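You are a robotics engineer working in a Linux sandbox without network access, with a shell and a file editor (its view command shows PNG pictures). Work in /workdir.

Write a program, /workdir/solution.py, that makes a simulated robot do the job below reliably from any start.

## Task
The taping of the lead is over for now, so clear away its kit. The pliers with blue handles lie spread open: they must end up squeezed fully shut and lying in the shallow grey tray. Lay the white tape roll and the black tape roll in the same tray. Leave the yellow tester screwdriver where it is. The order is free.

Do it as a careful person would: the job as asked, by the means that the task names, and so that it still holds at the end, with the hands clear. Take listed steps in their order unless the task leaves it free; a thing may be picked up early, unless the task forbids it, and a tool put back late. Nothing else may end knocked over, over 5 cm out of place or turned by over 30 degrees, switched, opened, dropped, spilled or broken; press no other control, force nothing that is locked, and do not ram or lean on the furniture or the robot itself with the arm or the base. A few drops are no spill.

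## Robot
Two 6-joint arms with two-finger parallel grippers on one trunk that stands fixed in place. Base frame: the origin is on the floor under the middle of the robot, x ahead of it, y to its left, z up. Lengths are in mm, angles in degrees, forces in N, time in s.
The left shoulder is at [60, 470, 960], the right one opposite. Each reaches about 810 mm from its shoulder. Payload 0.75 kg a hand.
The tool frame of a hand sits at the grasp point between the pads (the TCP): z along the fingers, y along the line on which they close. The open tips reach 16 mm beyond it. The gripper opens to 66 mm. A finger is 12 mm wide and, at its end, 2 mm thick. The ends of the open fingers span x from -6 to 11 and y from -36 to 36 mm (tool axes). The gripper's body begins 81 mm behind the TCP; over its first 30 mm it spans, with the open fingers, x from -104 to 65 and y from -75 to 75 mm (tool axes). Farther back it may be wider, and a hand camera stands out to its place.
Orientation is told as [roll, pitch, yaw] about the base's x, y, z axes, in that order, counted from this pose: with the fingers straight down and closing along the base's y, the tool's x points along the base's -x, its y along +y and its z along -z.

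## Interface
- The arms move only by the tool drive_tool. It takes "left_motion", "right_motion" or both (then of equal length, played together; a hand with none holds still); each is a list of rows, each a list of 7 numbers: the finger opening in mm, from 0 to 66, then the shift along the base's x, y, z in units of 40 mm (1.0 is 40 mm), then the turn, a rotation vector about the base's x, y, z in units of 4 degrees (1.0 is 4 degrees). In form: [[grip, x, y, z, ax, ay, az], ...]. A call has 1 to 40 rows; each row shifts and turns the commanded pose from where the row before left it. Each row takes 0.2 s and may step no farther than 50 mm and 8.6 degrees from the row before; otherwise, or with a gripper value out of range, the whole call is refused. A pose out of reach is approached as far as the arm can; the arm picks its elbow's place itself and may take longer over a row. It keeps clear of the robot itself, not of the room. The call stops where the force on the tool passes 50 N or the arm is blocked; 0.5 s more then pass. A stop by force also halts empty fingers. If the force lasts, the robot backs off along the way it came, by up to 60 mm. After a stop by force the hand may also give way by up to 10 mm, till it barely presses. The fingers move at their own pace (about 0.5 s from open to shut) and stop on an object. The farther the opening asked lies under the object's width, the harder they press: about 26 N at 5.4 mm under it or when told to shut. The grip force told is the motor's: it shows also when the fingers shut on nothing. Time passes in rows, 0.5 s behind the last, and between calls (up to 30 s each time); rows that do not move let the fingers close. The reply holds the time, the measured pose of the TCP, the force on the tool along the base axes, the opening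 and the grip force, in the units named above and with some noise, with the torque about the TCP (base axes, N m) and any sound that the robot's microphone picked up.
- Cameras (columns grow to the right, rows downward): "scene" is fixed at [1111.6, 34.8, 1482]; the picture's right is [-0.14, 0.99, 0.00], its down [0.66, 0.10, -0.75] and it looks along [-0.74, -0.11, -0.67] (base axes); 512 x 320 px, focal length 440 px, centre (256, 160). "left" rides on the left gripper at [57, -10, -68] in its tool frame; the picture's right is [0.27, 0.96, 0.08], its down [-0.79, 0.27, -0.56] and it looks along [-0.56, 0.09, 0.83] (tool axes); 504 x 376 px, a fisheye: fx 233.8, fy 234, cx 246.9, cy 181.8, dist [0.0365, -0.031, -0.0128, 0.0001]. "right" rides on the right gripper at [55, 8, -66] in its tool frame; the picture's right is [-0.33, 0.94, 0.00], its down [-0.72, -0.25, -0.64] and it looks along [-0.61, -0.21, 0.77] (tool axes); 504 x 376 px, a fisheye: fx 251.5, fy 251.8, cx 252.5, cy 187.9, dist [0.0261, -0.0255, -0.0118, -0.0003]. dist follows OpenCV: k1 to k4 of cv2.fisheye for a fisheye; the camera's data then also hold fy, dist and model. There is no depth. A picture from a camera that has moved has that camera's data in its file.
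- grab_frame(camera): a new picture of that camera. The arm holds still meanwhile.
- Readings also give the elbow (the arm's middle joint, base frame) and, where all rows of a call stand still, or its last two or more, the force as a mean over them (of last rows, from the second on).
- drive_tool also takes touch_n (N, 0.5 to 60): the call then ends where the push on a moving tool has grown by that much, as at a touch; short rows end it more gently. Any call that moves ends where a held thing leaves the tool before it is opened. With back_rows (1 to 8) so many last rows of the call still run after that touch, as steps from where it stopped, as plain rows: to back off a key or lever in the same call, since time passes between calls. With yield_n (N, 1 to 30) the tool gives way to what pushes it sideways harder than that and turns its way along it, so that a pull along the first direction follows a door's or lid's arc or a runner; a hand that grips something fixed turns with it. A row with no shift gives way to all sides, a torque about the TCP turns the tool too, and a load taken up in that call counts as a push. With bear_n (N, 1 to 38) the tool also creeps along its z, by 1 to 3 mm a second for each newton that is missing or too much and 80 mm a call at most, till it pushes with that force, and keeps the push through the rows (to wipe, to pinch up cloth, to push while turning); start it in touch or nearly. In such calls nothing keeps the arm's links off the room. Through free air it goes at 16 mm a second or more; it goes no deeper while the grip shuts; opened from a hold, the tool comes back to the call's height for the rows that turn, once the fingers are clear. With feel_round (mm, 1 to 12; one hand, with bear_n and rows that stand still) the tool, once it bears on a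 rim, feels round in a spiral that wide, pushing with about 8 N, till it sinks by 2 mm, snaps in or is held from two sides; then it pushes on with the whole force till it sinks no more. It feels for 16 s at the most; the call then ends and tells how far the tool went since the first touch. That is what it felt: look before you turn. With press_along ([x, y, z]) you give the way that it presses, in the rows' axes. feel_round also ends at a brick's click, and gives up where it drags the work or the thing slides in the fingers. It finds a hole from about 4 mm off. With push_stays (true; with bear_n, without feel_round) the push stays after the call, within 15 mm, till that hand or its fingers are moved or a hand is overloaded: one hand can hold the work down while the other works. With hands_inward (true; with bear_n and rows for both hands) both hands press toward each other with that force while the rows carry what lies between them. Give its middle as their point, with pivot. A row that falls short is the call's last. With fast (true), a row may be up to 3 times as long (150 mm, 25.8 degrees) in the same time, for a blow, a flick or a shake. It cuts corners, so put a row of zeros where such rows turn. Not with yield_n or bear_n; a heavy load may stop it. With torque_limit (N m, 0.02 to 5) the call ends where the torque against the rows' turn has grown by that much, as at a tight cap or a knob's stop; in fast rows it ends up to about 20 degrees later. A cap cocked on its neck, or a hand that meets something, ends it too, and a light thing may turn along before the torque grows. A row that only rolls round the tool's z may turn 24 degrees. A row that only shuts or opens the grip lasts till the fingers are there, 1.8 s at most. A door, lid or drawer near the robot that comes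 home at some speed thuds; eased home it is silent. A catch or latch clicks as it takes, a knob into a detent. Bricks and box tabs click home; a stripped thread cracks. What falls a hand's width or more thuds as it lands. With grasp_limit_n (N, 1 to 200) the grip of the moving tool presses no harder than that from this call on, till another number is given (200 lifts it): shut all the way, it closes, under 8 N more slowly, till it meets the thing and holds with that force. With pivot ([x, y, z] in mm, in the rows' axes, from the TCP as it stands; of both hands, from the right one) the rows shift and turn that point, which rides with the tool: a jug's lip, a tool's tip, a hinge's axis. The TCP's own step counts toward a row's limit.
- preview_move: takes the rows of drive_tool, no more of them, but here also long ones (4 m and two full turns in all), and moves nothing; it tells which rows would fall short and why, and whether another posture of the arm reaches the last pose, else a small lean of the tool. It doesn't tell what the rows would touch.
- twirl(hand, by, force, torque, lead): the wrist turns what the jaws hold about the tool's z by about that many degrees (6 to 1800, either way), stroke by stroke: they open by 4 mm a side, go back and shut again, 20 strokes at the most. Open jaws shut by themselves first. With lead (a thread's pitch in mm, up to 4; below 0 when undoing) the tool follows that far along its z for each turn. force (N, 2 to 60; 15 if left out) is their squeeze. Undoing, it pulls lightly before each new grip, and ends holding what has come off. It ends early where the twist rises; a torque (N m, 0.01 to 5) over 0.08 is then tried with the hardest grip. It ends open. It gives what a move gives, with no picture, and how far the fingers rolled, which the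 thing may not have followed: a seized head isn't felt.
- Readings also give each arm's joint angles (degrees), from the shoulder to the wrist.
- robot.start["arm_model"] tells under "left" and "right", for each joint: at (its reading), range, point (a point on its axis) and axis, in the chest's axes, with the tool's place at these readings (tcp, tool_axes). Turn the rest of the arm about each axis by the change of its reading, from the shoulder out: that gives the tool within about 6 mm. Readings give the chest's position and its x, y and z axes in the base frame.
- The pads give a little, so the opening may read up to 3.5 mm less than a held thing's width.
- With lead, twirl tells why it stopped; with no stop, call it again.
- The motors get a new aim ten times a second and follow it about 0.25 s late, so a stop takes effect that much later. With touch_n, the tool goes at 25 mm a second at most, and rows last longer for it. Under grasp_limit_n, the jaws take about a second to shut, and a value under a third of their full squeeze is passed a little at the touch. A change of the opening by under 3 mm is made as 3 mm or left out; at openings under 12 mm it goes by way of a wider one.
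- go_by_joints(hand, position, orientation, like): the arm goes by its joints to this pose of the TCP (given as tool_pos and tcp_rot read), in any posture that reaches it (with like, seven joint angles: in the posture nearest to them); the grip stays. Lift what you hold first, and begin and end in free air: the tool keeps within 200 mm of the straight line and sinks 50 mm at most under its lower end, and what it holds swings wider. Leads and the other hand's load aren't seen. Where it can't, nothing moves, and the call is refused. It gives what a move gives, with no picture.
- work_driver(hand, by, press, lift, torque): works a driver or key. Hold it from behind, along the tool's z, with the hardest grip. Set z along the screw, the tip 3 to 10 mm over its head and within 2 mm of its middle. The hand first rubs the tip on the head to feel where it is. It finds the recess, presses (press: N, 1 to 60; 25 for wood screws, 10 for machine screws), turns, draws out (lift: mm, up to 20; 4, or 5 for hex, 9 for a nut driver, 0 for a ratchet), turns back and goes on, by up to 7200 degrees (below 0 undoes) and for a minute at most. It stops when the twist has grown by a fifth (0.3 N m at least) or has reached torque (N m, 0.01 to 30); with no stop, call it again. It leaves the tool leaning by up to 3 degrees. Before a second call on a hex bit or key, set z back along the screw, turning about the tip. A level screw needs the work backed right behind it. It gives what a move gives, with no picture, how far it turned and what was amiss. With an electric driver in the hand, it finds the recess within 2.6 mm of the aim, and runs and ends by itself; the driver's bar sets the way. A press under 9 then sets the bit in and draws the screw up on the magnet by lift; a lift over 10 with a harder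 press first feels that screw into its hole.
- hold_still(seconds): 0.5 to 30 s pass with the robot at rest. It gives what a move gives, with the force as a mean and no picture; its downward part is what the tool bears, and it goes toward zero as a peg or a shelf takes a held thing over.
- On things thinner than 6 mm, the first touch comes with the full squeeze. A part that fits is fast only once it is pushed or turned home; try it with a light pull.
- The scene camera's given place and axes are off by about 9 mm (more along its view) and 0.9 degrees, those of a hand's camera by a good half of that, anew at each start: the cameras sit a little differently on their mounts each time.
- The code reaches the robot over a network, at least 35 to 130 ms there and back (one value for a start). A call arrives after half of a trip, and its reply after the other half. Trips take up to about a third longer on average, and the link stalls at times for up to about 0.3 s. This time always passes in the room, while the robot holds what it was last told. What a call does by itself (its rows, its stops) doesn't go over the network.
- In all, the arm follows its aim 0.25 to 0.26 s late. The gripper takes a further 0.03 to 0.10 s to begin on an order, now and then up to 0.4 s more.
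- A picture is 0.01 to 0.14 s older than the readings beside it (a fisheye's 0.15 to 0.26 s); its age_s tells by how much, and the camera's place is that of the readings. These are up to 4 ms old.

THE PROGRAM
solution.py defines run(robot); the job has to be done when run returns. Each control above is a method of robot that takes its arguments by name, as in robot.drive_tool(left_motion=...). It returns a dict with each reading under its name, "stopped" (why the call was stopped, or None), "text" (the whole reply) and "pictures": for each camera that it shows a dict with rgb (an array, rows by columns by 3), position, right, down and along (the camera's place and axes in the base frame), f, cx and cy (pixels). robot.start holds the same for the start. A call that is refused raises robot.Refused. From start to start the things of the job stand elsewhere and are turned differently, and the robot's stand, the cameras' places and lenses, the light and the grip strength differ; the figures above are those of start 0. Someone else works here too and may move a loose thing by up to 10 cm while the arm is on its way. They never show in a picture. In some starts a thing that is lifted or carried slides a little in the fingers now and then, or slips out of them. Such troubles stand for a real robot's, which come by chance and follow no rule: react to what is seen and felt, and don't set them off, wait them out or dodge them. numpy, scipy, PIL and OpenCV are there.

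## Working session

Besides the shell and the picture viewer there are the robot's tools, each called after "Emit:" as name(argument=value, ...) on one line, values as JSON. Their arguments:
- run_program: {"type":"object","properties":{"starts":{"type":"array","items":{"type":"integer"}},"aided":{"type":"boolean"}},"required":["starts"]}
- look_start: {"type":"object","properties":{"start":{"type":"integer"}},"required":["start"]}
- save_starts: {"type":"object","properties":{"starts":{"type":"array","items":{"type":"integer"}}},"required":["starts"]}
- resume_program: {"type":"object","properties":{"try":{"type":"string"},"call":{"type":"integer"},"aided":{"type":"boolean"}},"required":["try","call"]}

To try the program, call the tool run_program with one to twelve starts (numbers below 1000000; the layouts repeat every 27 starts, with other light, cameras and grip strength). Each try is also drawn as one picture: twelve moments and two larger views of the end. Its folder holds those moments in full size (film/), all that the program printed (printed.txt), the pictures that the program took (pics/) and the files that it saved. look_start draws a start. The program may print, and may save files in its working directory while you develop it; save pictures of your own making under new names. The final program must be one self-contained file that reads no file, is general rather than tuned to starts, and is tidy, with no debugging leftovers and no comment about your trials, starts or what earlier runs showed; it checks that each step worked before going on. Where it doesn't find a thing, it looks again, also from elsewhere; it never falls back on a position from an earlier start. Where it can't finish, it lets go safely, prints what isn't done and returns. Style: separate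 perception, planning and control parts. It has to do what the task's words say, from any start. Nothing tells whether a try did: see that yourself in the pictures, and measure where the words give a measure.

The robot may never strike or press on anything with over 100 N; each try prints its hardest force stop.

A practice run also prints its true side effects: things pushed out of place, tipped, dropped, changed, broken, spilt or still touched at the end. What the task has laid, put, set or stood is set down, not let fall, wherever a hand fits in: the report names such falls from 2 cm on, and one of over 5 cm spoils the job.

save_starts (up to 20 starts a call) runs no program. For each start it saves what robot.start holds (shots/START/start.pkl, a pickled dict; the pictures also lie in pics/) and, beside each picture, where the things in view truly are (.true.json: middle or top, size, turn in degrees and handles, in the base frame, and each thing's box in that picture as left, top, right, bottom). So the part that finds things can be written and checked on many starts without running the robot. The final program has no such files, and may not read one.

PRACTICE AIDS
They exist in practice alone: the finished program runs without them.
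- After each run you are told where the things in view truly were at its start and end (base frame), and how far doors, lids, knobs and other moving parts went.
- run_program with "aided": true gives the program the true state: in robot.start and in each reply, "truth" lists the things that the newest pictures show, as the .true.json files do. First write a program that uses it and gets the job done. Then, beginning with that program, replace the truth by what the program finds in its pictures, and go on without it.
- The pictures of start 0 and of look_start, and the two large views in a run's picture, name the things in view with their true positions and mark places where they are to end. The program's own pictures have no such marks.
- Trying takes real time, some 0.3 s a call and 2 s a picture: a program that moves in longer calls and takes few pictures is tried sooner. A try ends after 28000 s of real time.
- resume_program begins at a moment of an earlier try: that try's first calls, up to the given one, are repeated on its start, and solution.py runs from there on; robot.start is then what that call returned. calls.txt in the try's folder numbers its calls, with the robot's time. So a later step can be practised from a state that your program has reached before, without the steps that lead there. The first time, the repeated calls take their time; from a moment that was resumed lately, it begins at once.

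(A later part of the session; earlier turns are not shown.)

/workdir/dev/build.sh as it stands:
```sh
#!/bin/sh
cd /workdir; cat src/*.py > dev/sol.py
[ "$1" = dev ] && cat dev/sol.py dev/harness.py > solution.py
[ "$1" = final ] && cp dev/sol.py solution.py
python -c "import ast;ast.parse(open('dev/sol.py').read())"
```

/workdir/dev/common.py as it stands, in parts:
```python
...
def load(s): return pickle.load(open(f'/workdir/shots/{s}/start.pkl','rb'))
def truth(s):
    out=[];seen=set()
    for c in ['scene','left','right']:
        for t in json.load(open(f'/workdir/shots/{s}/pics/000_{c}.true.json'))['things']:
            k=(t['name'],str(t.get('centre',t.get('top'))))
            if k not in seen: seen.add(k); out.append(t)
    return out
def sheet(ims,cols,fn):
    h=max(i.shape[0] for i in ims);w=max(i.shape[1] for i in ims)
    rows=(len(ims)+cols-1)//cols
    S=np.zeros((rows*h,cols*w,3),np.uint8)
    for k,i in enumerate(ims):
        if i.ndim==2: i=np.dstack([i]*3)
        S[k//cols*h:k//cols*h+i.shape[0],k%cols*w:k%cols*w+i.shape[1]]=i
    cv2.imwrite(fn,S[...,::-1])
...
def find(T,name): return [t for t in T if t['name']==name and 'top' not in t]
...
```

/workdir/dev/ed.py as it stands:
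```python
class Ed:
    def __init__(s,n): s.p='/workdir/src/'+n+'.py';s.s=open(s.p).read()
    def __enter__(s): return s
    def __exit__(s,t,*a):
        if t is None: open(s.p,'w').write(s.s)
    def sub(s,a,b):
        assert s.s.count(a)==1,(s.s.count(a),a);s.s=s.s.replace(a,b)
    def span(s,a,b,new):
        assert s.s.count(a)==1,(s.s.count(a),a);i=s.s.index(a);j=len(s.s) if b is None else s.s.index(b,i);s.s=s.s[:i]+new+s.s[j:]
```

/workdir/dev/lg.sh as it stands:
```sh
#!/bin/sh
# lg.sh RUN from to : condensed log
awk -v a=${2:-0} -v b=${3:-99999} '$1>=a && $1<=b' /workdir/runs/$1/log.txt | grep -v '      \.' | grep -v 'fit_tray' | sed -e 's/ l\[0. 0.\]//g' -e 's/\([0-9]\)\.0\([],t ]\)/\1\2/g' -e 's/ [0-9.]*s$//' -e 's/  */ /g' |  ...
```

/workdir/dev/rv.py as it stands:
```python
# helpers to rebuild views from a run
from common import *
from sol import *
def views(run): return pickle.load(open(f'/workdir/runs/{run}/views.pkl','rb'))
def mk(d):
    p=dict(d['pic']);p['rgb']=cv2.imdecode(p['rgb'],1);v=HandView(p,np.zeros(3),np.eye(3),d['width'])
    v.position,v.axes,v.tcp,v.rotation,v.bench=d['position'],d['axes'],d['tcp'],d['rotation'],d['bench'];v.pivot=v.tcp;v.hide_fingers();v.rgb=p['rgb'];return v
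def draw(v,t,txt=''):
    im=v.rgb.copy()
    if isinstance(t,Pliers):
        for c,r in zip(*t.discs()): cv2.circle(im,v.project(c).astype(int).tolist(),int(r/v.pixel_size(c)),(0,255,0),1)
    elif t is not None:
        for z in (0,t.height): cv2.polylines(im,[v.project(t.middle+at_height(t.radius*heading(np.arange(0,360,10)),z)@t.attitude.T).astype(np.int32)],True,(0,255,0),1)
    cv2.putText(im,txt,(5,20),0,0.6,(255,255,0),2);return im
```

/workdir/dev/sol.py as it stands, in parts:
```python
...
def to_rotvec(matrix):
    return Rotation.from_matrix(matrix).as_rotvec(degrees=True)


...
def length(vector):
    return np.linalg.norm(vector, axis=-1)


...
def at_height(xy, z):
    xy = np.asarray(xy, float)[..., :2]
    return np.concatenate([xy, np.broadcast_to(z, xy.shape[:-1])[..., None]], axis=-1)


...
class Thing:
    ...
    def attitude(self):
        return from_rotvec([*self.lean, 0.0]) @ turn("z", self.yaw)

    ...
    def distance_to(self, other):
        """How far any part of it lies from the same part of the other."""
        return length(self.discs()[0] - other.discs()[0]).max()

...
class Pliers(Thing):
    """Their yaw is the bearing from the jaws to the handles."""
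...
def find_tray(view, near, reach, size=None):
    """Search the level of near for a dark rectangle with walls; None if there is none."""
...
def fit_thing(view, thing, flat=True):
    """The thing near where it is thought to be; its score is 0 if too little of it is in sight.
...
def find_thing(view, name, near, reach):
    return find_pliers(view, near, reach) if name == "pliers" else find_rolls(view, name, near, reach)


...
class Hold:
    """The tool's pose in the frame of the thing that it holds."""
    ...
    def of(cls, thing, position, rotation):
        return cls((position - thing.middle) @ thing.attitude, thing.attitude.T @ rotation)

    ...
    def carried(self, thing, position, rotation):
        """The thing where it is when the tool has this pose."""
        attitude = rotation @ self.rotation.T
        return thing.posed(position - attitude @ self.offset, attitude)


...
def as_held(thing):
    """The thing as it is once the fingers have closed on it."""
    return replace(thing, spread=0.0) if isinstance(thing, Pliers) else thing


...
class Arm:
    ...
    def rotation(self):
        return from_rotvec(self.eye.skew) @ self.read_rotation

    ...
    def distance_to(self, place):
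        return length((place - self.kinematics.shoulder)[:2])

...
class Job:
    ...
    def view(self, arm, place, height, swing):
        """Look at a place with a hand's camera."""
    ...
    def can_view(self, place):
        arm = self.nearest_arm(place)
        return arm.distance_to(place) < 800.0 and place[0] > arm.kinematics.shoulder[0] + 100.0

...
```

View /workdir/runs/011_start16/film.png

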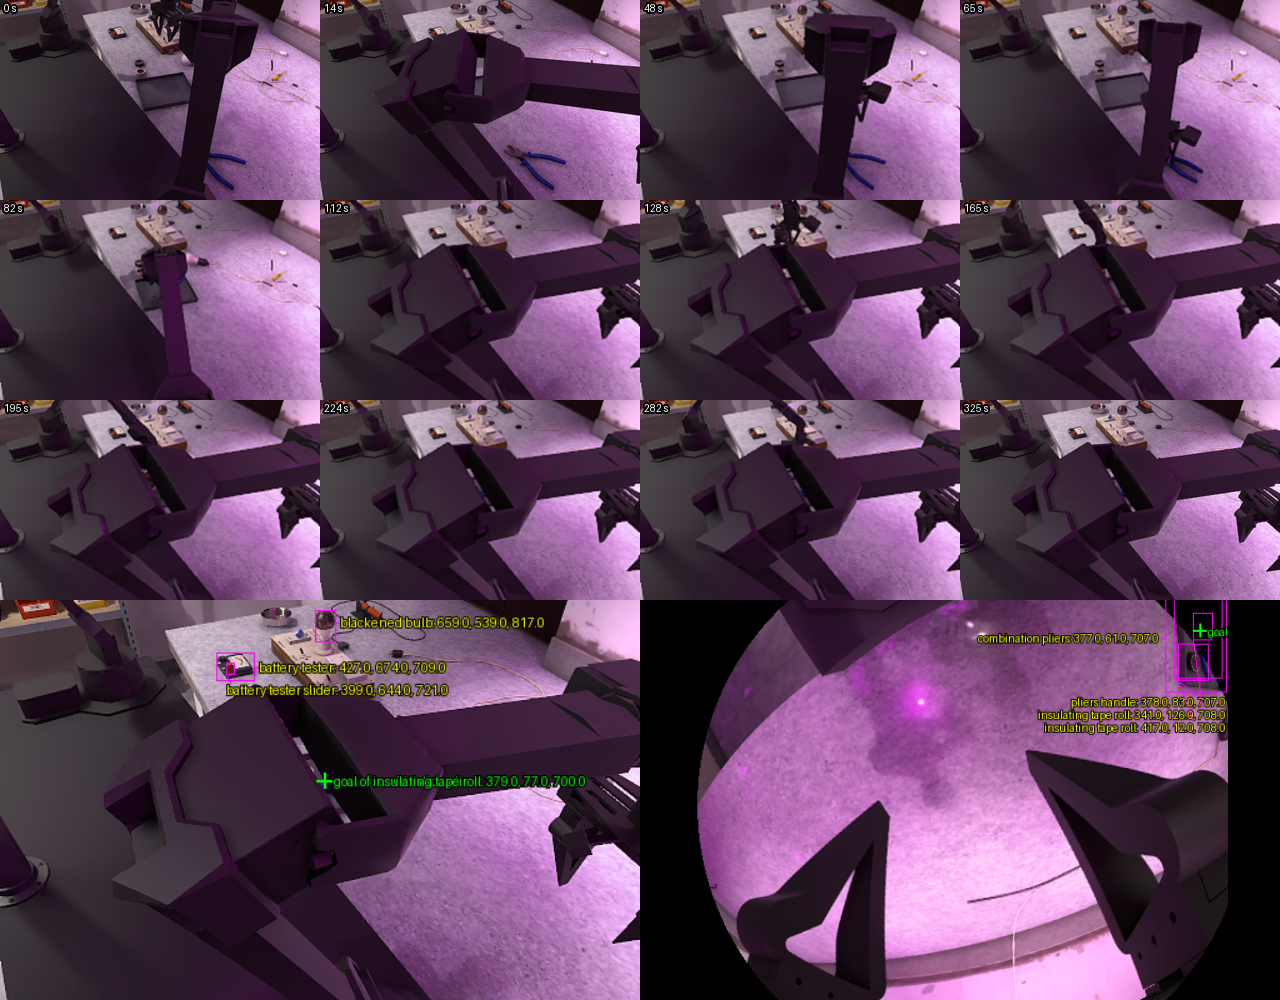

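```bash
cd /workdir/dev && export OMP_NUM_THREADS=1 OPENBLAS_NUM_THREADS=1 && cat > t16.py <<'EOF'
from common import *
from sol import *
from multiprocessing import Pool
import sys
class R:
    def __init__(s,d): s.start=d
def kit(s):
    T=truth(s);tr=find(T,'bench tray');rolls=sorted([t for t in T if 'tape roll' in t['name'] and 'size' in t and 'centre' in t],key=lambda t:tuple(t['size']))
    pl=[t for t in T if t['name']=='combination pliers' and 'centre' in t]
    return tr,pl,rolls
def one(s):
    d=load(s);tr,pl,rolls=kit(s)
    j=Job(R(d));o=[f'{s:3} L{s%27:2} cam{j.scene.position.round().astype(int)}']
    t=find_tray(j.scene,j.work_middle,550.)
    if not tr: return ' '.join(o)+' no tray truth'
    c=np.array(tr[0]['centre'],float);z=tr[0]['foot_top_z'][0]
    o.append(f'T {t.score:.2f}/{length((t.middle-c)[:2]):.0f}' if t else 'T -');o.append(f'aim{length((j.work_middle-c)[:2]):.0f}')
    for n,tt in (('pliers',pl),('white roll',rolls[:1] if len(rolls)==2 else rolls),('black roll',rolls[1:] if len(rolls)==2 else rolls)):
        f=[x for x in find_thing(j.scene,n,at_height(c,z),480.) if j.can_view(x.middle)][:1 if n=='pliers' else 2]
        o.append('|'+n[0].upper()+(f'{length(np.array(tt[0]["centre"][:2])-c[:2]):.0f}' if tt else '?'))
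        for x in f:
            ok=any(length(np.array(q['centre'][:2])-x.middle[:2])<(70 if n=='pliers' else 40) for q in tt)
            o.append(f'{x.score:.2f}'+('' if ok else f'X{length(x.middle[:2]-c[:2]):.0f}'))
    return ' '.join(o)
if __name__=='__main__':
    for o in Pool(2).imap(one,sorted(range(81),key=lambda s:(s%27,s))): print(o)
EOF
./build.sh; time python t16.py
```

```text
  0 L 0 cam[1112   35 1482] T 0.90/40 aim149 |P282 0.98 |W200 0.95 0.78X282 |B295 0.59 0.32X242
 27 L 0 cam[ 857 -419 1598] T 0.93/31 aim118 |P282 0.98 |W200 0.91 0.48X416 |B295 0.75 0.59X288
 54 L 0 cam[ 790 -909 1715] T - aim105 |P282 0.97 |W200 0.94 |B295 0.72 0.44X507
  1 L 1 cam[ 953  -91 1437] T 0.84/30 aim167 |P324 0.97 |W212 0.93 0.74X338 |B329 0.62
 28 L 1 cam[ 911  275 1356] T 0.90/17 aim102 |P324 0.96 |W212 0.94 0.59X258 |B329 0.67 0.32X229
 55 L 1 cam[ 375  640 1323] T 0.86/3 aim113 |P324 0.91 |W212 0.92 0.67X123 |B329 0.75 0.30X128
  2 L 2 cam[ 950 -303 1492] T 0.94/61 aim179 |P312 0.97 |W287 0.92 0.56X158 |B254 0.63 0.42X314
 29 L 2 cam[ 826 -349 1581] T 0.94/27 aim137 |P312 0.97 |W287 0.91 0.62X318 |B254 0.68 0.31X501
 56 L 2 cam[ 881  -62 1642] T 0.86/18 aim133 |P312 0.97 |W287 0.92 0.39X408 |B254 0.74 0.39X190
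  3 L 3 cam[ 498 -690 1663] T 0.86/41 aim212 |P336 0.98 |W266 0.92 |B327 0.76 0.38X405
 30 L 3 cam[ 790  404 1769] T 0.94/51 aim315 |P336 0.96 |W266 0.90 0.46X255 |B327 0.64 0.40X255
 57 L 3 cam[ 497  523 1790] T 0.83/26 aim151 |P336 0.96 |W266 0.91 |B327 0.48 0.37X413
  4 L 4 cam[1018 -287 1465] T 0.93/40 aim198 |P243 0.98 |W268 0.92 0.58X341 |B258 0.63 0.40X477
 31 L 4 cam[1019 -355 1432] T 0.94/12 aim139 |P243 0.97 |W268 0.93 0.64X148 |B258 0.63 0.40X487
 58 L 4 cam[ 890  463 1882] T 0.92/32 aim148 |P243 0.97 |W268 0.82 0.50X315 |B258 0.60 0.39X312
  5 L 5 cam[ 784 -529 1539] T 0.94/16 aim161 |P353 0.97 |W178 0.89 |B215 0.76 0.47X428
 32 L 5 cam[ 922 -324 1552] T 0.94/39 aim195 |P354 0.96 |W178 0.93 0.77X199 |B215 0.65 0.44X491
 59 L 5 cam[ 723  396 1615] T 0.94/16 aim210 |P353 0.97 |W178 0.92 |B215 0.47 0.34X219
  6 L 6 cam[1351  162 1580] T 0.84/46 aim364 |P310 0.96 |W294 0.91 0.65X130 |B263 0.65 0.53X124
 33 L 6 cam[  822 -1122  1535] T 0.87/54 aim240 |P310 0.96 |W294 0.90 |B263 0.68 0.30X128
 60 L 6 cam[1114 -942 1402] T 0.87/25 aim291 |P309 0.97 |W294 0.93 0.73X267 |B263 0.61 0.42X286
  7 L 7 cam[1027 -409 1364] T 0.94/14 aim187 |P281 0.98 |W216 0.91 0.61X142 |B327 0.68 0.37X253
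 34 L 7 cam[ 861 -497 1482] T 0.94/40 aim122 |P281 0.96 |W216 0.92 0.51X123 |B327 0.80 0.41X372
 61 L 7 cam[ 700 -548 1548] T 0.85/4 aim145 |P280 0.97 |W217 0.91 0.56X125 |B328 0.78 0.46X417
  8 L 8 cam[1022  116 1464] T 0.84/30 aim306 |P279 0.97 |W166 0.94 0.59X227 |B243 0.70 0.37X496
 35 L 8 cam[ 901  355 1663] T 0.86/17 aim244 |P279 0.97 |W166 0.92 |B243 0.71
 62 L 8 cam[  37 1076 1539] T 0.86/40 aim196 |P279 0.96 |W166 0.90 0.58X329 |B243 0.75 0.30X129
  9 L 9 cam[ 791 -104 1684] T 0.91/47 aim241 |P334 0.97 |W270 0.72X228 |B220 0.68 0.60X400
 36 L 9 cam[ 920 -292 1470] T 0.93/63 aim276 |P334 0.95 |W270 0.94 0.70X222 |B220 0.69
 63 L 9 cam[ 893 -336 1471] T 0.93/57 aim265 |P334 0.95 |W270 0.94 0.49X350 |B220 0.64
 10 L10 cam[ 642 -519 1545] T 0.79/16 aim138 |P289 0.97 |W278 0.92 |B158
 37 L10 cam[ 380 -681 1491] T 0.87/23 aim160 |P289 0.97 |W278 0.39X294 |B158 0.77 0.45X460
 64 L10 cam[1014 -312 1302] T 0.94/35 aim230 |P289 0.93 |W278 0.92 0.48X106 |B158 0.55 0.39X211
 11 L11 cam[ 708 -447 1573] T 0.81/26 aim68 |P238 0.95 |W259 0.90 0.64X244 |B288 0.72 0.52X448
 38 L11 cam[ 728 -672 1871] T - aim84 |P239 0.95 |W259 0.90 0.63X252 |B287 0.69 0.31X476
 65 L11 cam[ 689  447 1418] T 0.94/43 aim81 |P238 0.96 |W259 0.94 0.43X251 |B288 0.50 0.35X356
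 12 L12 cam[ 992 -179 1372] T 0.91/40 aim252 |P232 0.97 |W191 0.90 0.75X267 |B278 0.62 0.48X284
 39 L12 cam[ 698  293 1573] T 0.90/27 aim161 |P231 0.97 |W192 0.93 0.63X472 |B279 0.58 0.41X212
 66 L12 cam[ -49 -356 1581] T 0.86/24 aim14 |P231 0.97 |W192 0.95 |B279 0.62 0.56X340
 13 L13 cam[ 991  -32 1329] T 0.88/28 aim193 |P239 0.97 |W172 0.92 0.70X260 |B256 0.67
 40 L13 cam[ 888  -11 1475] T 0.81/5 aim186 |P239 0.98 |W172 0.96 0.79X264 |B256 0.57
 67 L13 cam[ 885 -126 1447] T 0.88/27 aim226 |P239 0.97 |W172 0.96 0.74X234 |B256 0.61 0.53X294
 14 L14 cam[ 982 -304 1537] T 0.89/32 aim104 |P264 0.98 |W228 0.92 0.47X237 |B307 0.65 0.34X317
 41 L14 cam[1105 -408 1634] T 0.94/33 aim313 |P264 0.97 |W228 0.90 0.48X154 |B307 0.73 0.51X322
 68 L14 cam[ 947  225 1583] T 0.93/31 aim130 |P264 0.98 |W228 0.94 |B307 0.68 0.38X236
 15 L15 cam[ 982  497 1580] T 0.94/27 aim161 |P249 0.97 |W174 0.92 |B259 0.67
 42 L15 cam[1058  716 1435] T 0.85/47 aim199 |P249 0.97 |W174 0.93 0.69X258 |B259 0.69
 69 L15 cam[1129  612 1387] T 0.94/79 aim207 |P249 0.97 |W174 0.93 0.60X167 |B259 0.69
 16 L16 cam[ -72 -606 1387] T - aim87 |P397 0.97 |W177 0.92 0.62X109 |B247 0.72 0.34X316
 43 L16 cam[ 933  277 1318] T 0.94/28 aim265 |P397 0.96 |W177 0.94 0.75X222 |B247 0.62 0.44X229
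 70 L16 cam[  93 -738 1819] T - aim158 |P397 0.96 |W177 0.87 |B247 0.78 0.48X546
 17 L17 cam[ 847 -416 1314] T 0.91/28 aim178 |P268 0.98 |W259 0.94 0.51X134 |B184 0.70 0.38X439
 44 L17 cam[ 784 -179 1481] T 0.90/50 aim150 |P268 0.98 |W259 0.93 |B184 0.49 0.33X147
 71 L17 cam[ 847 -154 1431] T 0.93/24 aim214 |P268 0.98 |W259 0.91 |B184 0.63 0.54X425
 18 L18 cam[ 856 -707 1386] T 0.94/48 aim102 |P369 0.97 |W290 0.89X362 0.59X273 |B249 0.74X304 0.40X241
 45 L18 cam[ 901  311 1433] T 0.94/38 aim184 |P369 0.97 |W290 0.91 0.47X137 |B249 0.51
 72 L18 cam[ 786  233 1576] T 0.94/21 aim114 |P369 0.97 |W290 0.91 |B249 0.44 0.38X236
 19 L19 cam[ 944 -287 1381] T 0.87/7 aim123 |P231 0.98 |W232 0.92 0.63X292 |B190 0.73 0.36X163
 46 L19 cam[ 872 -551 1286] T 0.94/14 aim73 |P231 0.97 |W232 0.94 0.57X124 |B189 0.70 0.37X198
 73 L19 cam[ 205 -790 1275] T 0.84/33 aim186 |P231 0.97 |W232 0.91 0.58X471 |B189 0.75
 20 L20 cam[ 973 -389 1355] T 0.86/29 aim89 |P199 0.97 |W214 0.91 0.54X292 |B325 0.73 0.38X202
 47 L20 cam[ 786  388 1410] T 0.88/62 aim90 |P199 0.97 |W214 0.93 |B325 0.53 0.37X301
 74 L20 cam[1033  118 1280] T 0.94/45 aim230 |P199 0.97 |W214 0.89 0.77X341 |B325 0.60 0.31X279
 21 L21 cam[1077 -232 1622] T 0.92/79 aim70 |P306 0.96 |W328 0.87X364 0.54X184 |B225 0.75 0.55X340
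 48 L21 cam[ 841 -923 1588] T 0.88/32 aim291 |P306 0.95 |W328 0.93 0.65X154 |B225 0.77 0.39X346
 75 L21 cam[ 935  218 1723] T 0.86/35 aim185 |P306 0.97 |W328 0.92 |B225 0.65 0.32X134
 22 L22 cam[ 815 -380 1496] T 0.84/21 aim195 |P267 0.97 |W208 0.93 0.61X255 |B309 0.56 0.47X259
 49 L22 cam[ 810  143 1473] T 0.94/23 aim229 |P267 0.97 |W208 0.93 |B309 0.55 0.31X127
 76 L22 cam[ 951  154 1294] T 0.94/32 aim326 |P267 0.96 |W208 0.95 0.69X303 |B309 0.56 0.31X126
 23 L23 cam[1007  141 1445] T 0.90/7 aim337 |P360 0.98 |W253 0.91 0.78X327 |B328 0.70 0.38X265
 50 L23 cam[ 822 -589 1405] T 0.94/5 aim298 |P360 0.97 |W253 0.90 0.47X117 |B328 0.72 0.41X358
 77 L23 cam[ 857 -418 1516] T 0.94/4 aim214 |P360 0.97 |W253 0.93 0.73X358 |B328 0.71 0.43X411
 24 L24 cam[ 820 -536 1327] T - aim24 |P258 0.95 |W183 0.66X232 0.64X579 |B266 0.47X309 0.36X374
 51 L24 cam[ 904 -576 1754] T 0.92/15 aim62 |P258 0.96 |W183 0.90 0.64X297 |B266 0.77 0.59X207
 78 L24 cam[ 858 -802 1614] T - aim55 |P258 0.97 |W183 0.90 |B266 0.76
 25 L25 cam[ 858 -313 1549] T 0.94/30 aim177 |P247 0.94 |W232 0.94 0.77X348 |B364 0.64 0.31X380
 52 L25 cam[ 775  109 1672] T 0.84/6 aim254 |P247 0.96 |W232 0.92 |B364 0.81 0.42X409
 79 L25 cam[ 647  359 1655] T 0.93/22 aim122 |P247 0.96 |W232 0.91 |B364 0.58 0.44X245
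 26 L26 cam[ 923 -395 1376] T 0.94/38 aim221 |P265 0.98 |W306 0.92 0.73X296 |B312 0.67 0.53X240
 53 L26 cam[ 870  -41 1496] T 0.88/22 aim230 |P265 0.97 |W306 |B312 0.68 0.43X261
 80 L26 cam[ 867  -12 1495] T 0.86/29 aim214 |P265 0.98 |W306 0.95 |B312 0.66 0.34X276
real	3m38.336s
user	7m4.049s
sys	0m1.510s
```

```bash
cd /workdir/dev && export OMP_NUM_THREADS=1 OPENBLAS_NUM_THREADS=1 && W=150 ./lg.sh 011_start9 36 85 | head -40; echo; W=150 ./lg.sh 011_start8 36 85 | head -50
```

```text
 37.6 LOOK#4 right [ 338.5 -245. 946.4] bench 845.8~2.5 [ 3.1 0.6 -5. ] 0.4s now25 pliers[333, -215, 858]y134t0 W[306, 377, 859]y117t0 B[418, 332, 859
 37.6 fit_thing -> <pliers [ 331.7 -242.3 845.8] y146.2 s1.101 25.1 sc0.94>
 41.9 LOOK#5 right [ 332. -243.2 893.1] bench 847.3~1.5 [ 2.9 0.6 -5.2] 0.4s now25 pliers[333, -215, 858]y134t0 W[306, 377, 859]y117t0 B[418, 332, 859
 41.9 fit_thing -> <pliers [ 330.6 -242.5 847.3] y146.5 s1.093 25.4 sc0.90>
 51.3 lower right [ 332. -243.4 865.1] -> 2.5
 52.7 LOOK#6 right [ 334.1 -240. 868.2] bench 847.2~1 [ 2.8 0.8 -5.2] 0.4s now-0 pliers[333, -225, 859]y144t8 W[306, 377, 859]y117t0 B[418, 332, 859]y
 52.7 fit_thing -> <pliers [ 325.4 -240.1 847.2] y132.7 s1.237 13.6 sc0.00>
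 52.7 grip pliers -> <pliers [ 330.6 -242.5 847.3] y146.5 s1.093 0 sc0.90>
 55.8 LOOK#7 right [ 334.4 -240.4 906.2] bench 847.4~1.7 [ 2.7 0.7 -5.2] 0.3s now-0 pliers[333, -225, 898]y144t8 W[306, 377, 859]y117t0 B[418, 332, 85
 55.8 fit_thing -> <pliers [ 343.1 -249.9 892.5] y143.8 l[-7.6 5.7] s1.093 -0.5 sc0.87>
 55.8 renew_goal right -> <pliers [351.2 75.5 850.4] y389.1 s1.122 0 sc0.98>
 61.7 LOOK#8 right [385.3 -90.4 902.3] bench 847.4~5.9 [ 2.7 0.7 -5.2] 0.2s now-0 pliers[393, -79, 897]y107t7 W[306, 377, 859]y117t0 B[418, 332, 859]y
 61.7 fit_thing -> <pliers [ 386.3 -100.7 888.1] y106.1 l[-1.3 6.4] s1.093 0.1 sc0.92>
 61.7 renew_goal right -> <pliers [351.2 75.5 850.4] y389.1 s1.122 0 sc0.98>
 67.5 LOOK#9 right [408.6 19.9 901.1] bench 846.4~1.6 [ 3.4 2.1 -5.1] 0.3s now-0 pliers[418, 24, 895]y69t5 W[306, 377, 859]y117t0 B[418, 332, 859]y-2t
 67.5 fit_thing -> <pliers [405. 13.1 885.3] y67.5 l[1.4 2.6] s1.093 0.4 sc0.92>
 67.5 renew_goal right -> <pliers [350.7 78.5 849.4] y389.5 s1.122 0 sc0.98>
 73.2 LOOK#10 right [362.3 84.8 899.1] bench 846.4~4.9 [ 3.4 2.1 -5.1] 0.2s now-0 pliers[369, 80, 887]y33t2 W[306, 377, 859]y117t0 B[418, 332, 859]y-2
 73.2 fit_thing -> <pliers [357.9 81.5 880.7] y29.8 l[ 1.1 -0.8] s1.093 0.8 sc0.87>
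 73.2 renew_goal right -> <pliers [351.9 78.9 849.4] y387.4 s1.122 0 sc0.98>
 75.2 carry right -> (<hold [ 5.9 0.9 18.3] [ 3.2 -11.4 -22.6]> <pliers [351.9 78.9 849.4] y387.4 s1.122 0 sc0.98>)
 83.9 lower right [356.8 82.4 867.7] -> 10.4

 44.9 lower left [691.6 438.9 777. ] -> 2.4
 46.8 LOOK#6 left [696.2 440.1 780.8] bench 758.0~1 [ 2. -1.8 0.8] 0.4s now-0 pliers[711, 439, 770]y56t0 W[411, 755, 771]y-29t0 B[400, 844, 771]y-15t0
 46.8 fit_thing -> <pliers [694. 441.7 758. ] y59.3 s1.076 26.7 sc0.00>
 46.8 grip pliers -> <pliers [694. 441.7 757.6] y59.3 s1.076 0 sc0.92>
 50.3 LOOK#7 left [696.5 440. 818. ] bench 758.2~1.7 [ 2.1 -1.8 0.8] 0.3s now-0 pliers[711, 439, 808]y56t1 W[411, 755, 771]y-29t0 B[400, 844, 771]y-15
 50.3 fit_thing -> <pliers [695.8 437.8 796.6] y53.8 l[-1.3 -1.2] s1.076 5.1 sc0.79>
 50.3 renew_goal left -> <pliers [540.7 591.4 761.2] y63.3 s1.078 0 sc0.98>
 57.3 LOOK#8 left [624. 526.2 816.2] bench 758.2~3.4 [ 2.1 -1.8 0.8] 0.3s now-0 pliers[639, 526, 805]y60t2 W[411, 755, 771]y-29t0 B[400, 844, 771]y-15
 57.3 fit_thing -> <pliers [623. 525.3 794.4] y58.5 l[-0.8 -0.9] s1.076 5.4 sc0.80>
 57.3 renew_goal left -> <pliers [540.7 591.4 761.2] y63.3 s1.078 0 sc0.98>
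 61.2 LOOK#9 left [542. 594.5 821.6] bench 758.2~5 [ 2.1 -1.8 0.8] 0.2s now-0 pliers[557, 595, 810]y64t2 W[411, 755, 771]y-29t0 B[400, 844, 771]y-15t0
 61.2 fit_thing -> <pliers [540. 583.8 801.4] y65.5 l[-1. -9.5] s1.076 2.7 sc0.85>
 61.2 renew_goal left -> <pliers [535. 598.3 761.2] y64.3 s1.078 0 sc0.98>
 63.7 LOOK#10 left [539.5 607.7 813.4] bench 758.2~5.8 [ 2.1 -1.8 0.8] 0.2s now-0 pliers[552, 610, 800]y63t12 W[411, 755, 771]y-29t0 B[400, 844, 771]y
 63.7 fit_thing -> <pliers [531.3 591.2 803.9] y64.9 l[ 2.1 23.8] s1.076 1.8 sc0.86>
 63.7 renew_goal left -> <pliers [536.1 597.2 761.2] y64.3 s1.078 0 sc0.98>
 68.5 LOOK#11 left [539.7 613.6 806.2] bench 758.2~7.3 [ 2.1 -1.8 0.8] 0.2s now-0 pliers[558, 610, 796]y63t11 W[411, 755, 771]y-29t0 B[400, 844, 771]y
 68.5 fit_thing -> <pliers [539.4 595.4 788.6] y65.4 l[ -2.5 -18.5] s1.076 -0.2 sc0.90>
 68.5 renew_goal left -> <pliers [536.7 600.8 761.2] y64.6 s1.078 0 sc0.98>
 71.8 LOOK#12 left [542.5 617.1 812. ] bench 758.2~8.5 [ 2.1 -1.8 0.8] 0.2s now-0 pliers[556, 618, 799]y61t7 W[411, 755, 771]y-29t0 B[400, 844, 771]y-
 71.8 fit_thing -> <pliers [539.4 614.3 791.1] y62.8 l[0.8 4.7] s1.076 3 sc0.81>
 71.8 renew_goal left -> <pliers [541.6 601.2 761.2] y64.4 s1.078 0 sc0.98>
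 74 LOOK#13 left [543.5 603.6 815.7] bench 758.2~9 [ 2.1 -1.8 0.8] 0.2s now-0 pliers[558, 604, 804]y63t3 W[411, 755, 771]y-29t0 B[400, 844, 771]y-15t0
 74 fit_thing -> <pliers [543.1 601.7 794.3] y63.7 l[ 0.1 -2.1] s1.076 3.6 sc0.83>
 74 renew_goal left -> <pliers [540.5 602.4 761.2] y64 s1.078 0 sc0.98>
 75.6 carry left -> (<hold [ 3.4 0.2 21. ] [ 3.4 -1.8 -31.7]> <pliers [540.5 602.4 761.2] y64 s1.078 0 sc0.98>)
 84.8 lower left [541.9 605.5 782.2] -> 4.2
```

```bash
cd /workdir/dev && python - <<'EOF'
import re,glob,numpy as np
D={}
for f in glob.glob('/workdir/runs/01[01]_*/log.txt'):
    for l in open(f):
        m=re.search(r'fit_thing -> <(\w+)[ a-z]* \[([^]]*)\] y\S+ l\[0\. 0\.\] s(\S+) (\S+) sc(\S+)>',l)
        if m: D.setdefault(m[1],[]).append((float(m[3]),float(m[5]),float(m[4])))
np.set_printoptions(precision=2,suppress=True,linewidth=200)
for k,v in D.items():
    v=np.array(v);v=v[v[:,1]>0.3];print(k,len(v),'scale',np.percentile(v[:,0],[0,2,10,50,90,98,100]),'score',np.sort(v[:,1])[:25],np.median(v[:,1]))
EOF
```

```text
(no output)
```

```bash
cd /workdir/dev && export OMP_NUM_THREADS=1 OPENBLAS_NUM_THREADS=1 && grep -m3 fit_thing ../runs/011_start9/log.txt; python - <<'EOF'
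import re,glob,numpy as np
D={}
for f in glob.glob('/workdir/runs/01[01]_*/log.txt'):
    for l in open(f):
        m=re.search(r'fit_thing +-> <(\w+)[ a-z]* \[([^]]*)\] y\S+ l\[0\. 0\.\] s(\S+) (\S+) sc(\S+)>',l)
        if m: D.setdefault(m[1],[]).append((float(m[3]),float(m[5]),float(m[4])))
np.set_printoptions(precision=2,suppress=True,linewidth=200)
for k,v in D.items():
    v=np.array(v);v=v[v[:,1]>0.3];print(k,len(v),'scale',np.percentile(v[:,0],[0,2,10,50,90,98,100]),'score',np.sort(v[:,1])[:25],np.median(v[:,1]))
EOF
cat > t17.py <<'EOF'
from rv import *
import sys
ims=[]
for run in sorted(glob.glob('/workdir/runs/011_*')):
    run=run.split('/')[-1];V=views(run)
    ks=[k for k,d in enumerate(V) if d['load'] and d['load']['name']=='pliers']
    k=ks[0];d=V[k];v=mk(d);ld=Pliers(**d['load'])
    ims.append(draw(v,ld,f'{run[9:]} #{k} w{d["width"]}'))
sheet(ims,3,'/workdir/out/held.png')
EOF
python t17.py
```

```text
  23.2 fit_thing  -> <pliers [ 338.2 -243.6  845. ] y146.5 l[0. 0.] s1.117 24.5 sc0.98> 0.1s
  26.2 fit_thing  -> <pliers [ 339.7 -243.4  846.7] y146.7 l[0. 0.] s1.122 24.2 sc0.98> 0.1s
  37.6 fit_thing  -> <pliers [ 331.7 -242.3  845.8] y146.2 l[0. 0.] s1.101 25.1 sc0.94> 0.1s
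pliers 221 scale [0.8  0.93 0.96 1.06 1.1  1.12 1.16] score [0.35 0.37 0.45 0.59 0.73 0.74 0.77 0.78 0.78 0.79 0.81 0.82 0.87 0.88 0.88 0.89 0.89 0.89 0.89 0.89 0.89 0.9  0.9  0.9  0.91] 0.97
white 132 scale [0.81 0.86 0.9  0.99 1.03 1.16 1.19] score [0.31 0.32 0.45 0.47 0.49 0.67 0.8  0.81 0.83 0.85 0.86 0.86 0.87 0.87 0.87 0.87 0.89 0.89 0.9  0.9  0.9  0.9  0.9  0.9  0.9 ] 0.94
black 146 scale [0.82 0.9  0.93 0.97 1.06 1.07 1.11] score [0.31 0.32 0.32 0.33 0.36 0.37 0.38 0.38 0.42 0.46 0.61 0.62 0.64 0.64 0.65 0.67 0.67 0.68 0.69 0.7  0.7  0.71 0.71 0.71 0.71] 0.76
```

View /workdir/out/held.png

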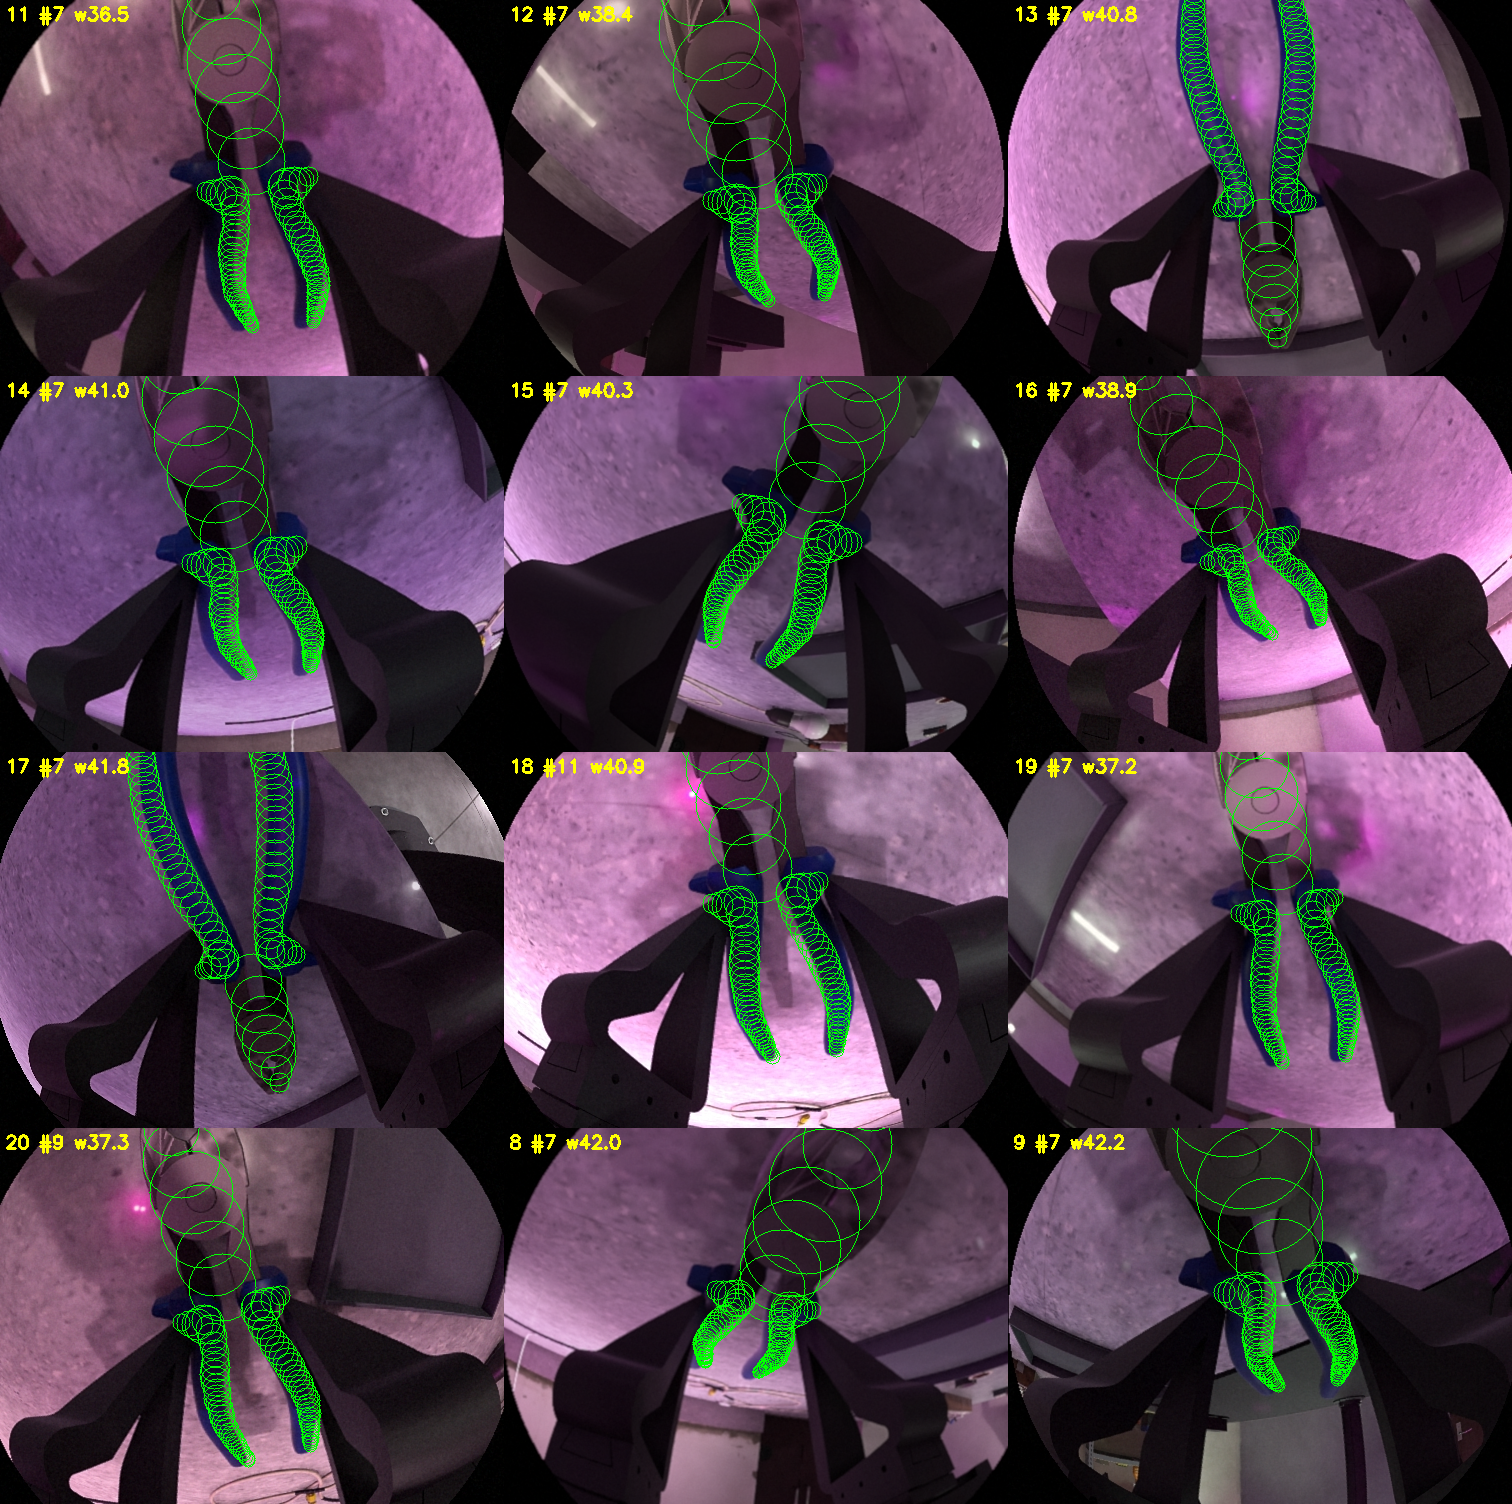

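```bash
cd /workdir/dev && export OMP_NUM_THREADS=1 OPENBLAS_NUM_THREADS=1 && python - <<'EOF'
from ed import Ed
with Ed('d_things') as e:
    e.sub("""        rise, lean, growth = (0.0, 0.0, 0.05 * steps[-1]) if flat else (6 * steps[-1], 6 * steps[-3:-1], 0.0)
""","""        rise, lean = (0.0, 0.0) if flat else (4 * steps[-1], 6 * steps[-2] * view.rotation[:2, 1])
""")
    e.sub("scale=thing.scale + growth, **varied)","scale=thing.scale + 0.05 * flat * steps[-1], **varied)")
    e.sub("(3 if flat else 5)","(3 if flat else 4)")
EOF
./build.sh; cat > t17.py <<'EOF'
from rv import *
import sys
ims=[]
for run in sorted(glob.glob('/workdir/runs/'+sys.argv[1])):
    run=run.split('/')[-1];V=views(run)
    ks=[k for k,d in enumerate(V) if d['load'] and d['load']['name']=='pliers']
    k=ks[0];d=V[k];ld=Pliers(**d['load']);h=Hold.of(ld,d['tcp'],d['rotation'])
    g=V[k-1];v=mk(g);l0=h.carried(ld,g['tcp'],g['rotation']);l0=replace(l0,lean=(0,0))
    def D(a,b,v): return f"{((b.middle-a.middle)@a.attitude).round().astype(int)}{(to_rotvec(a.attitude.T@b.attitude)[1:]).round().astype(int)}d{as_held(b).distance_to(a):.0f}/{b.score:.2f}"
    f=fit_thing(v,l0);o=[run[9:],f'flat {D(l0,f,v)} s{f.scale/l0.scale:.2f} sp{f.spread:.1f} |']
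    ims.append(draw(v,f,run[9:]))
    for k in ks[:3]:
        d=V[k];v=mk(d);l=h.carried(ld,d['tcp'],d['rotation']);f=fit_thing(v,l,flat=False);o.append(D(l,f,v))
    print(*o)
sheet(ims[:6],3,'/workdir/out/held.png')
EOF
python t17.py '011_*'
```

```text
11 flat [-7 -2  0][ 0 -3]d11/0.95 s0.99 sp1.1 | [-7 -2 -1][ 0 -3]d11/0.95 [-8 -2  0][ 2 -3]d11/0.91 [-9 -2  3][ 1 -3]d13/0.94
12 flat [-7  1  0][ 0 -4]d11/0.93 s0.99 sp1.1 | [-10   2   3][ 1 -4]d13/0.92 [-9  2  1][ 2 -4]d12/0.88 [-8  3  0][-2 -5]d12/0.93
13 flat [0 0 0][0 0]d4/0.97 s1.03 sp-0.6 | [0 0 2][0 1]d3/0.97 [-1  0 -1][-1  1]d3/0.96 [0 0 2][-1  1]d4/0.96
14 flat [-5 -1  0][ 0 -3]d12/0.87 s0.97 sp2.7 | [-9 -1  3][ 2 -3]d12/0.87 [-7  0  1][ 1 -4]d12/0.87 [-9  0  3][ 1 -4]d13/0.91
15 flat [-4  1  0][ 0 -5]d11/0.93 s1.00 sp1.4 | [-4  1 -1][-1 -5]d11/0.93 [ 5  5 -3][ 3 -3]d11/0.88 [ 7  5 -5][ 3 -3]d14/0.81
16 flat [-4  1  0][ 0 -4]d10/0.89 s0.99 sp1.6 | [-8  1  1][ 0 -4]d12/0.88 [-8  1  1][ 1 -4]d12/0.85 [-9  1  1][ 1 -4]d12/0.84
17 flat [0 0 0][0 0]d4/0.97 s1.03 sp-1.1 | [ 0 -2  4][ 0 -3]d9/0.97 [-1 -2  4][ 0 -3]d9/0.97 [-1 -2  3][ 0 -3]d9/0.97
18 flat [-7  3  0][ 0 -3]d10/0.96 s0.99 sp0.6 | [-7  3  0][ 0 -3]d10/0.96 [-7  3  0][ 0 -3]d11/0.96 [-7  4  0][ 0 -3]d11/0.97
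19 flat [-5 -1  0][ 0 -2]d9/0.97 s0.99 sp0.7 | [-5 -1  0][ 0 -2]d8/0.97 [-7 -1  1][ 4 -2]d10/0.95 [-7 -2 -3][ 4 -2]d14/0.92
20 flat [-5  0  0][ 0 -3]d10/0.95 s0.98 sp1.7 | [-3  0 -4][ 0 -2]d7/0.94 [-4  0 -3][ 0 -3]d8/0.93 [-6  0  0][ 0 -3]d8/0.94
8 flat [ 1 -2  0][ 0 -6]d14/0.78 s0.98 sp5.3 | [-3 -3  2][ 1 -5]d14/0.79 [-1 -2  1][ 1 -5]d12/0.79 [-2 -3  1][ 1 -3]d8/0.83
9 flat [-1 -5  0][ 0 -2]d9/0.77 s1.02 sp1.3 | [-5 -5  0][-2 -1]d10/0.80 [-1 -5 -1][-2 -1]d7/0.88 [ 3 -6 -4][-2 -1]d9/0.88
```

View /workdir/out/held.png

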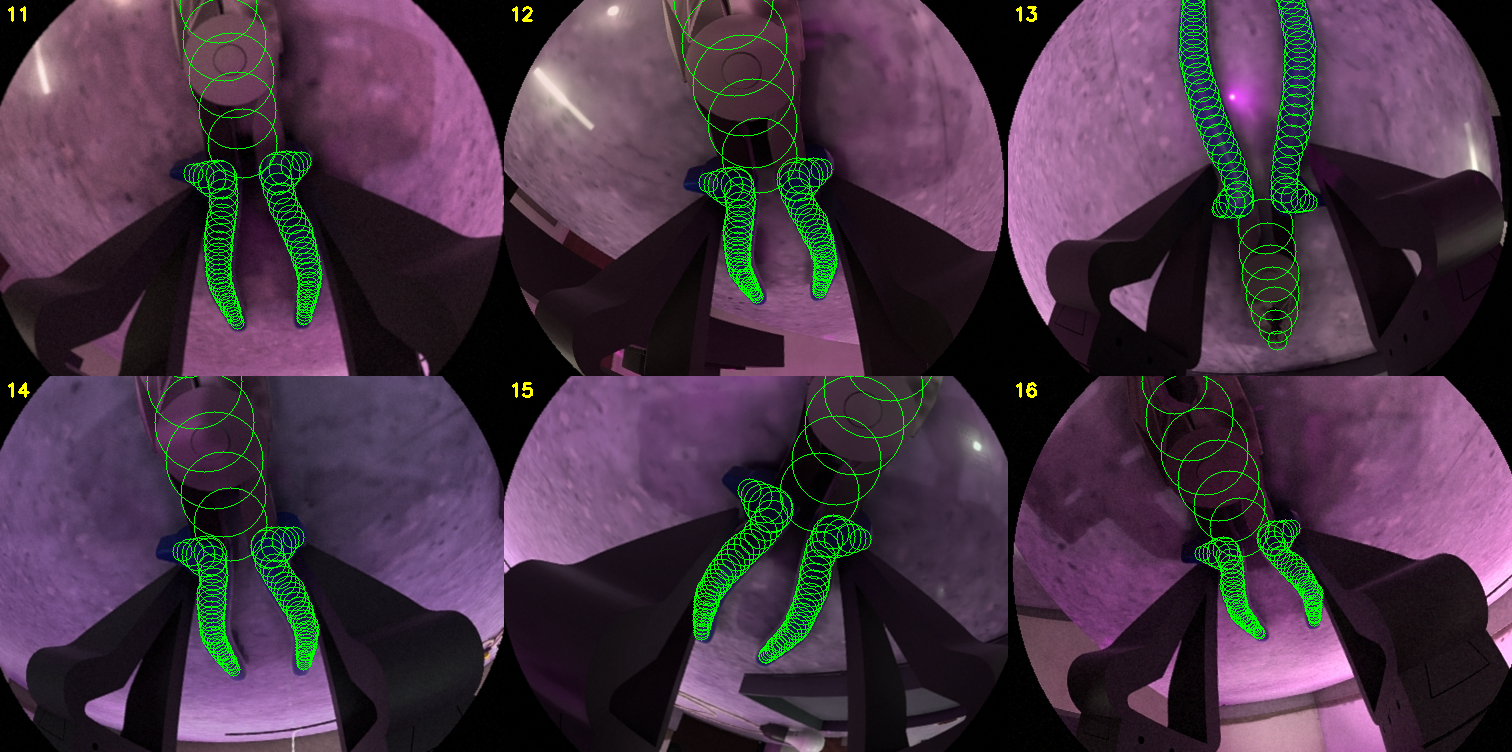

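```bash
cd /workdir/dev && export OMP_NUM_THREADS=1 OPENBLAS_NUM_THREADS=1 && python - <<'EOF'
from common import *
for L in range(27):
    T=[];
    for s in (L,L+27,L+54):
        t=truth(s);tr=find(t,'bench tray')[0];z=tr['foot_top_z'][0]
        kit=np.array([x['centre'][:2] for x in t if 'centre' in x and (x['name'] in('combination pliers','bench tray') or 'tape roll' in x['name'])],float)
        c=np.array(tr['centre'][:2],float);P=np.vstack([np.linspace(c,k,10) for k in kit])
        for x in t:
            if 'foot_top_z' in x and 'centre' in x and x['foot_top_z'][1]-z>70 and x['foot_top_z'][0]>z-20:
                d=np.linalg.norm(P-x['centre'][:2],axis=1).min()
                if d<420: T.append((round(d),x['name'][:16],round(x['foot_top_z'][1]-z),tuple(x['size'][:2])))
    seen={};[seen.setdefault(t[1],t) for t in sorted(T)]
    print(L,*list(seen.values())[:3])
EOF
grep -h -B3 'fit_thing  -> <white.* l\[0. 0.\].*sc0.\(6.\|7.\|8[0-5]\)>' ../runs/01[01]_*/log.txt | grep -v '      \.' | grep 'LOOK\|fit_thing  -> <white' | cut -c1-230
```

```text
0
1
2
3 (352, 'blackened bulb', 197, (64.0, 64.0))
4
5
6
7
8
9
10
11 (302, 'blackened bulb', 172, (56.0, 56.0))
12
13
14
15
16
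17
18
19
20
21
22
23
24 (390, 'blackened bulb', 170, (57.0, 57.0))
25
26
 139.2 LOOK#18 right [336.1 135.9 808.5] bench 760.5~1.5 [ 5.2  1.8 -2.4] 0.4s now0.0 pliers[472.0, -101.0, 776.0]y138.0t0 roll[330.0, 145.0, 774.0]y-45.0t0 roll[464.0, 58.0, 774.0]y-102.0t0 tray[461.0, -100.0, 776.0]y-168.0t0
 139.2 fit_thing  -> <white roll [336.3 139.4 760.5] y0.0 l[0. 0.] s0.920 0.0 sc0.85> 0.0s
 107.4 LOOK#14 left [299.8 162.6 861.6] bench 815.5~1.9 [-0.7  2.7  2.8] 0.5s now0.0 pliers[436.0, -84.0, 828.0]y39.0t0 roll[300.0, 165.0, 826.0]y53.0t0 roll[446.0, 189.0, 826.0]y157.0t0 tray[432.0, -72.0, 828.0]y-86.0t0
 107.4 fit_thing  -> <white roll [300.  163.8 815.5] y0.0 l[0. 0.] s0.996 0.0 sc0.81> 0.1s
  95.5 fit_thing  -> <white roll [ 705.3 -380.3  759.7] y0.0 l[0. 0.] s1.007 0.0 sc0.90> 0.0s
  97.8 LOOK#16 right [ 703.2 -380.5  806.1] bench 758.0~1.6 [ 1.2 -1.5 -0. ] 0.4s now0.0 pliers[569.0, -659.0, 774.0]y-5.0t0 roll[705.0, -381.0, 772.0]y-94.0t0 roll[767.0, -465.0, 772.0]y-64.0t0 tray[574.0, -644.0, 774.0]y-129.0t0
  97.8 fit_thing  -> <white roll [ 706.6 -379.8  758. ] y0.0 l[0. 0.] s1.021 0.0 sc0.83> 0.1s
 117.1 LOOK#12 left [645.7 515.4 919. ] bench 702.4~15.8 [-2.5  0.3  1.5] 0.2s now0.0 pliers[377.0, 61.0, 707.0]y17.0t0 B[387.0, 324.0, 705.0]y-86.0t0
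 117.1 fit_thing  -> <white roll [852.8 475.  702.4] y0.0 l[0. 0.] s1.158 0.0 sc0.80> 0.0s
 119.8 fit_thing  -> <white roll [852.1 475.3 693.3] y0.0 l[0. 0.] s1.171 0.0 sc0.20> 0.0s
 119.8 fit_thing  -> <white roll [872.8 479.2 693.3] y0.0 l[0. 0.] s1.194 0.0 sc0.67> 0.0s
```

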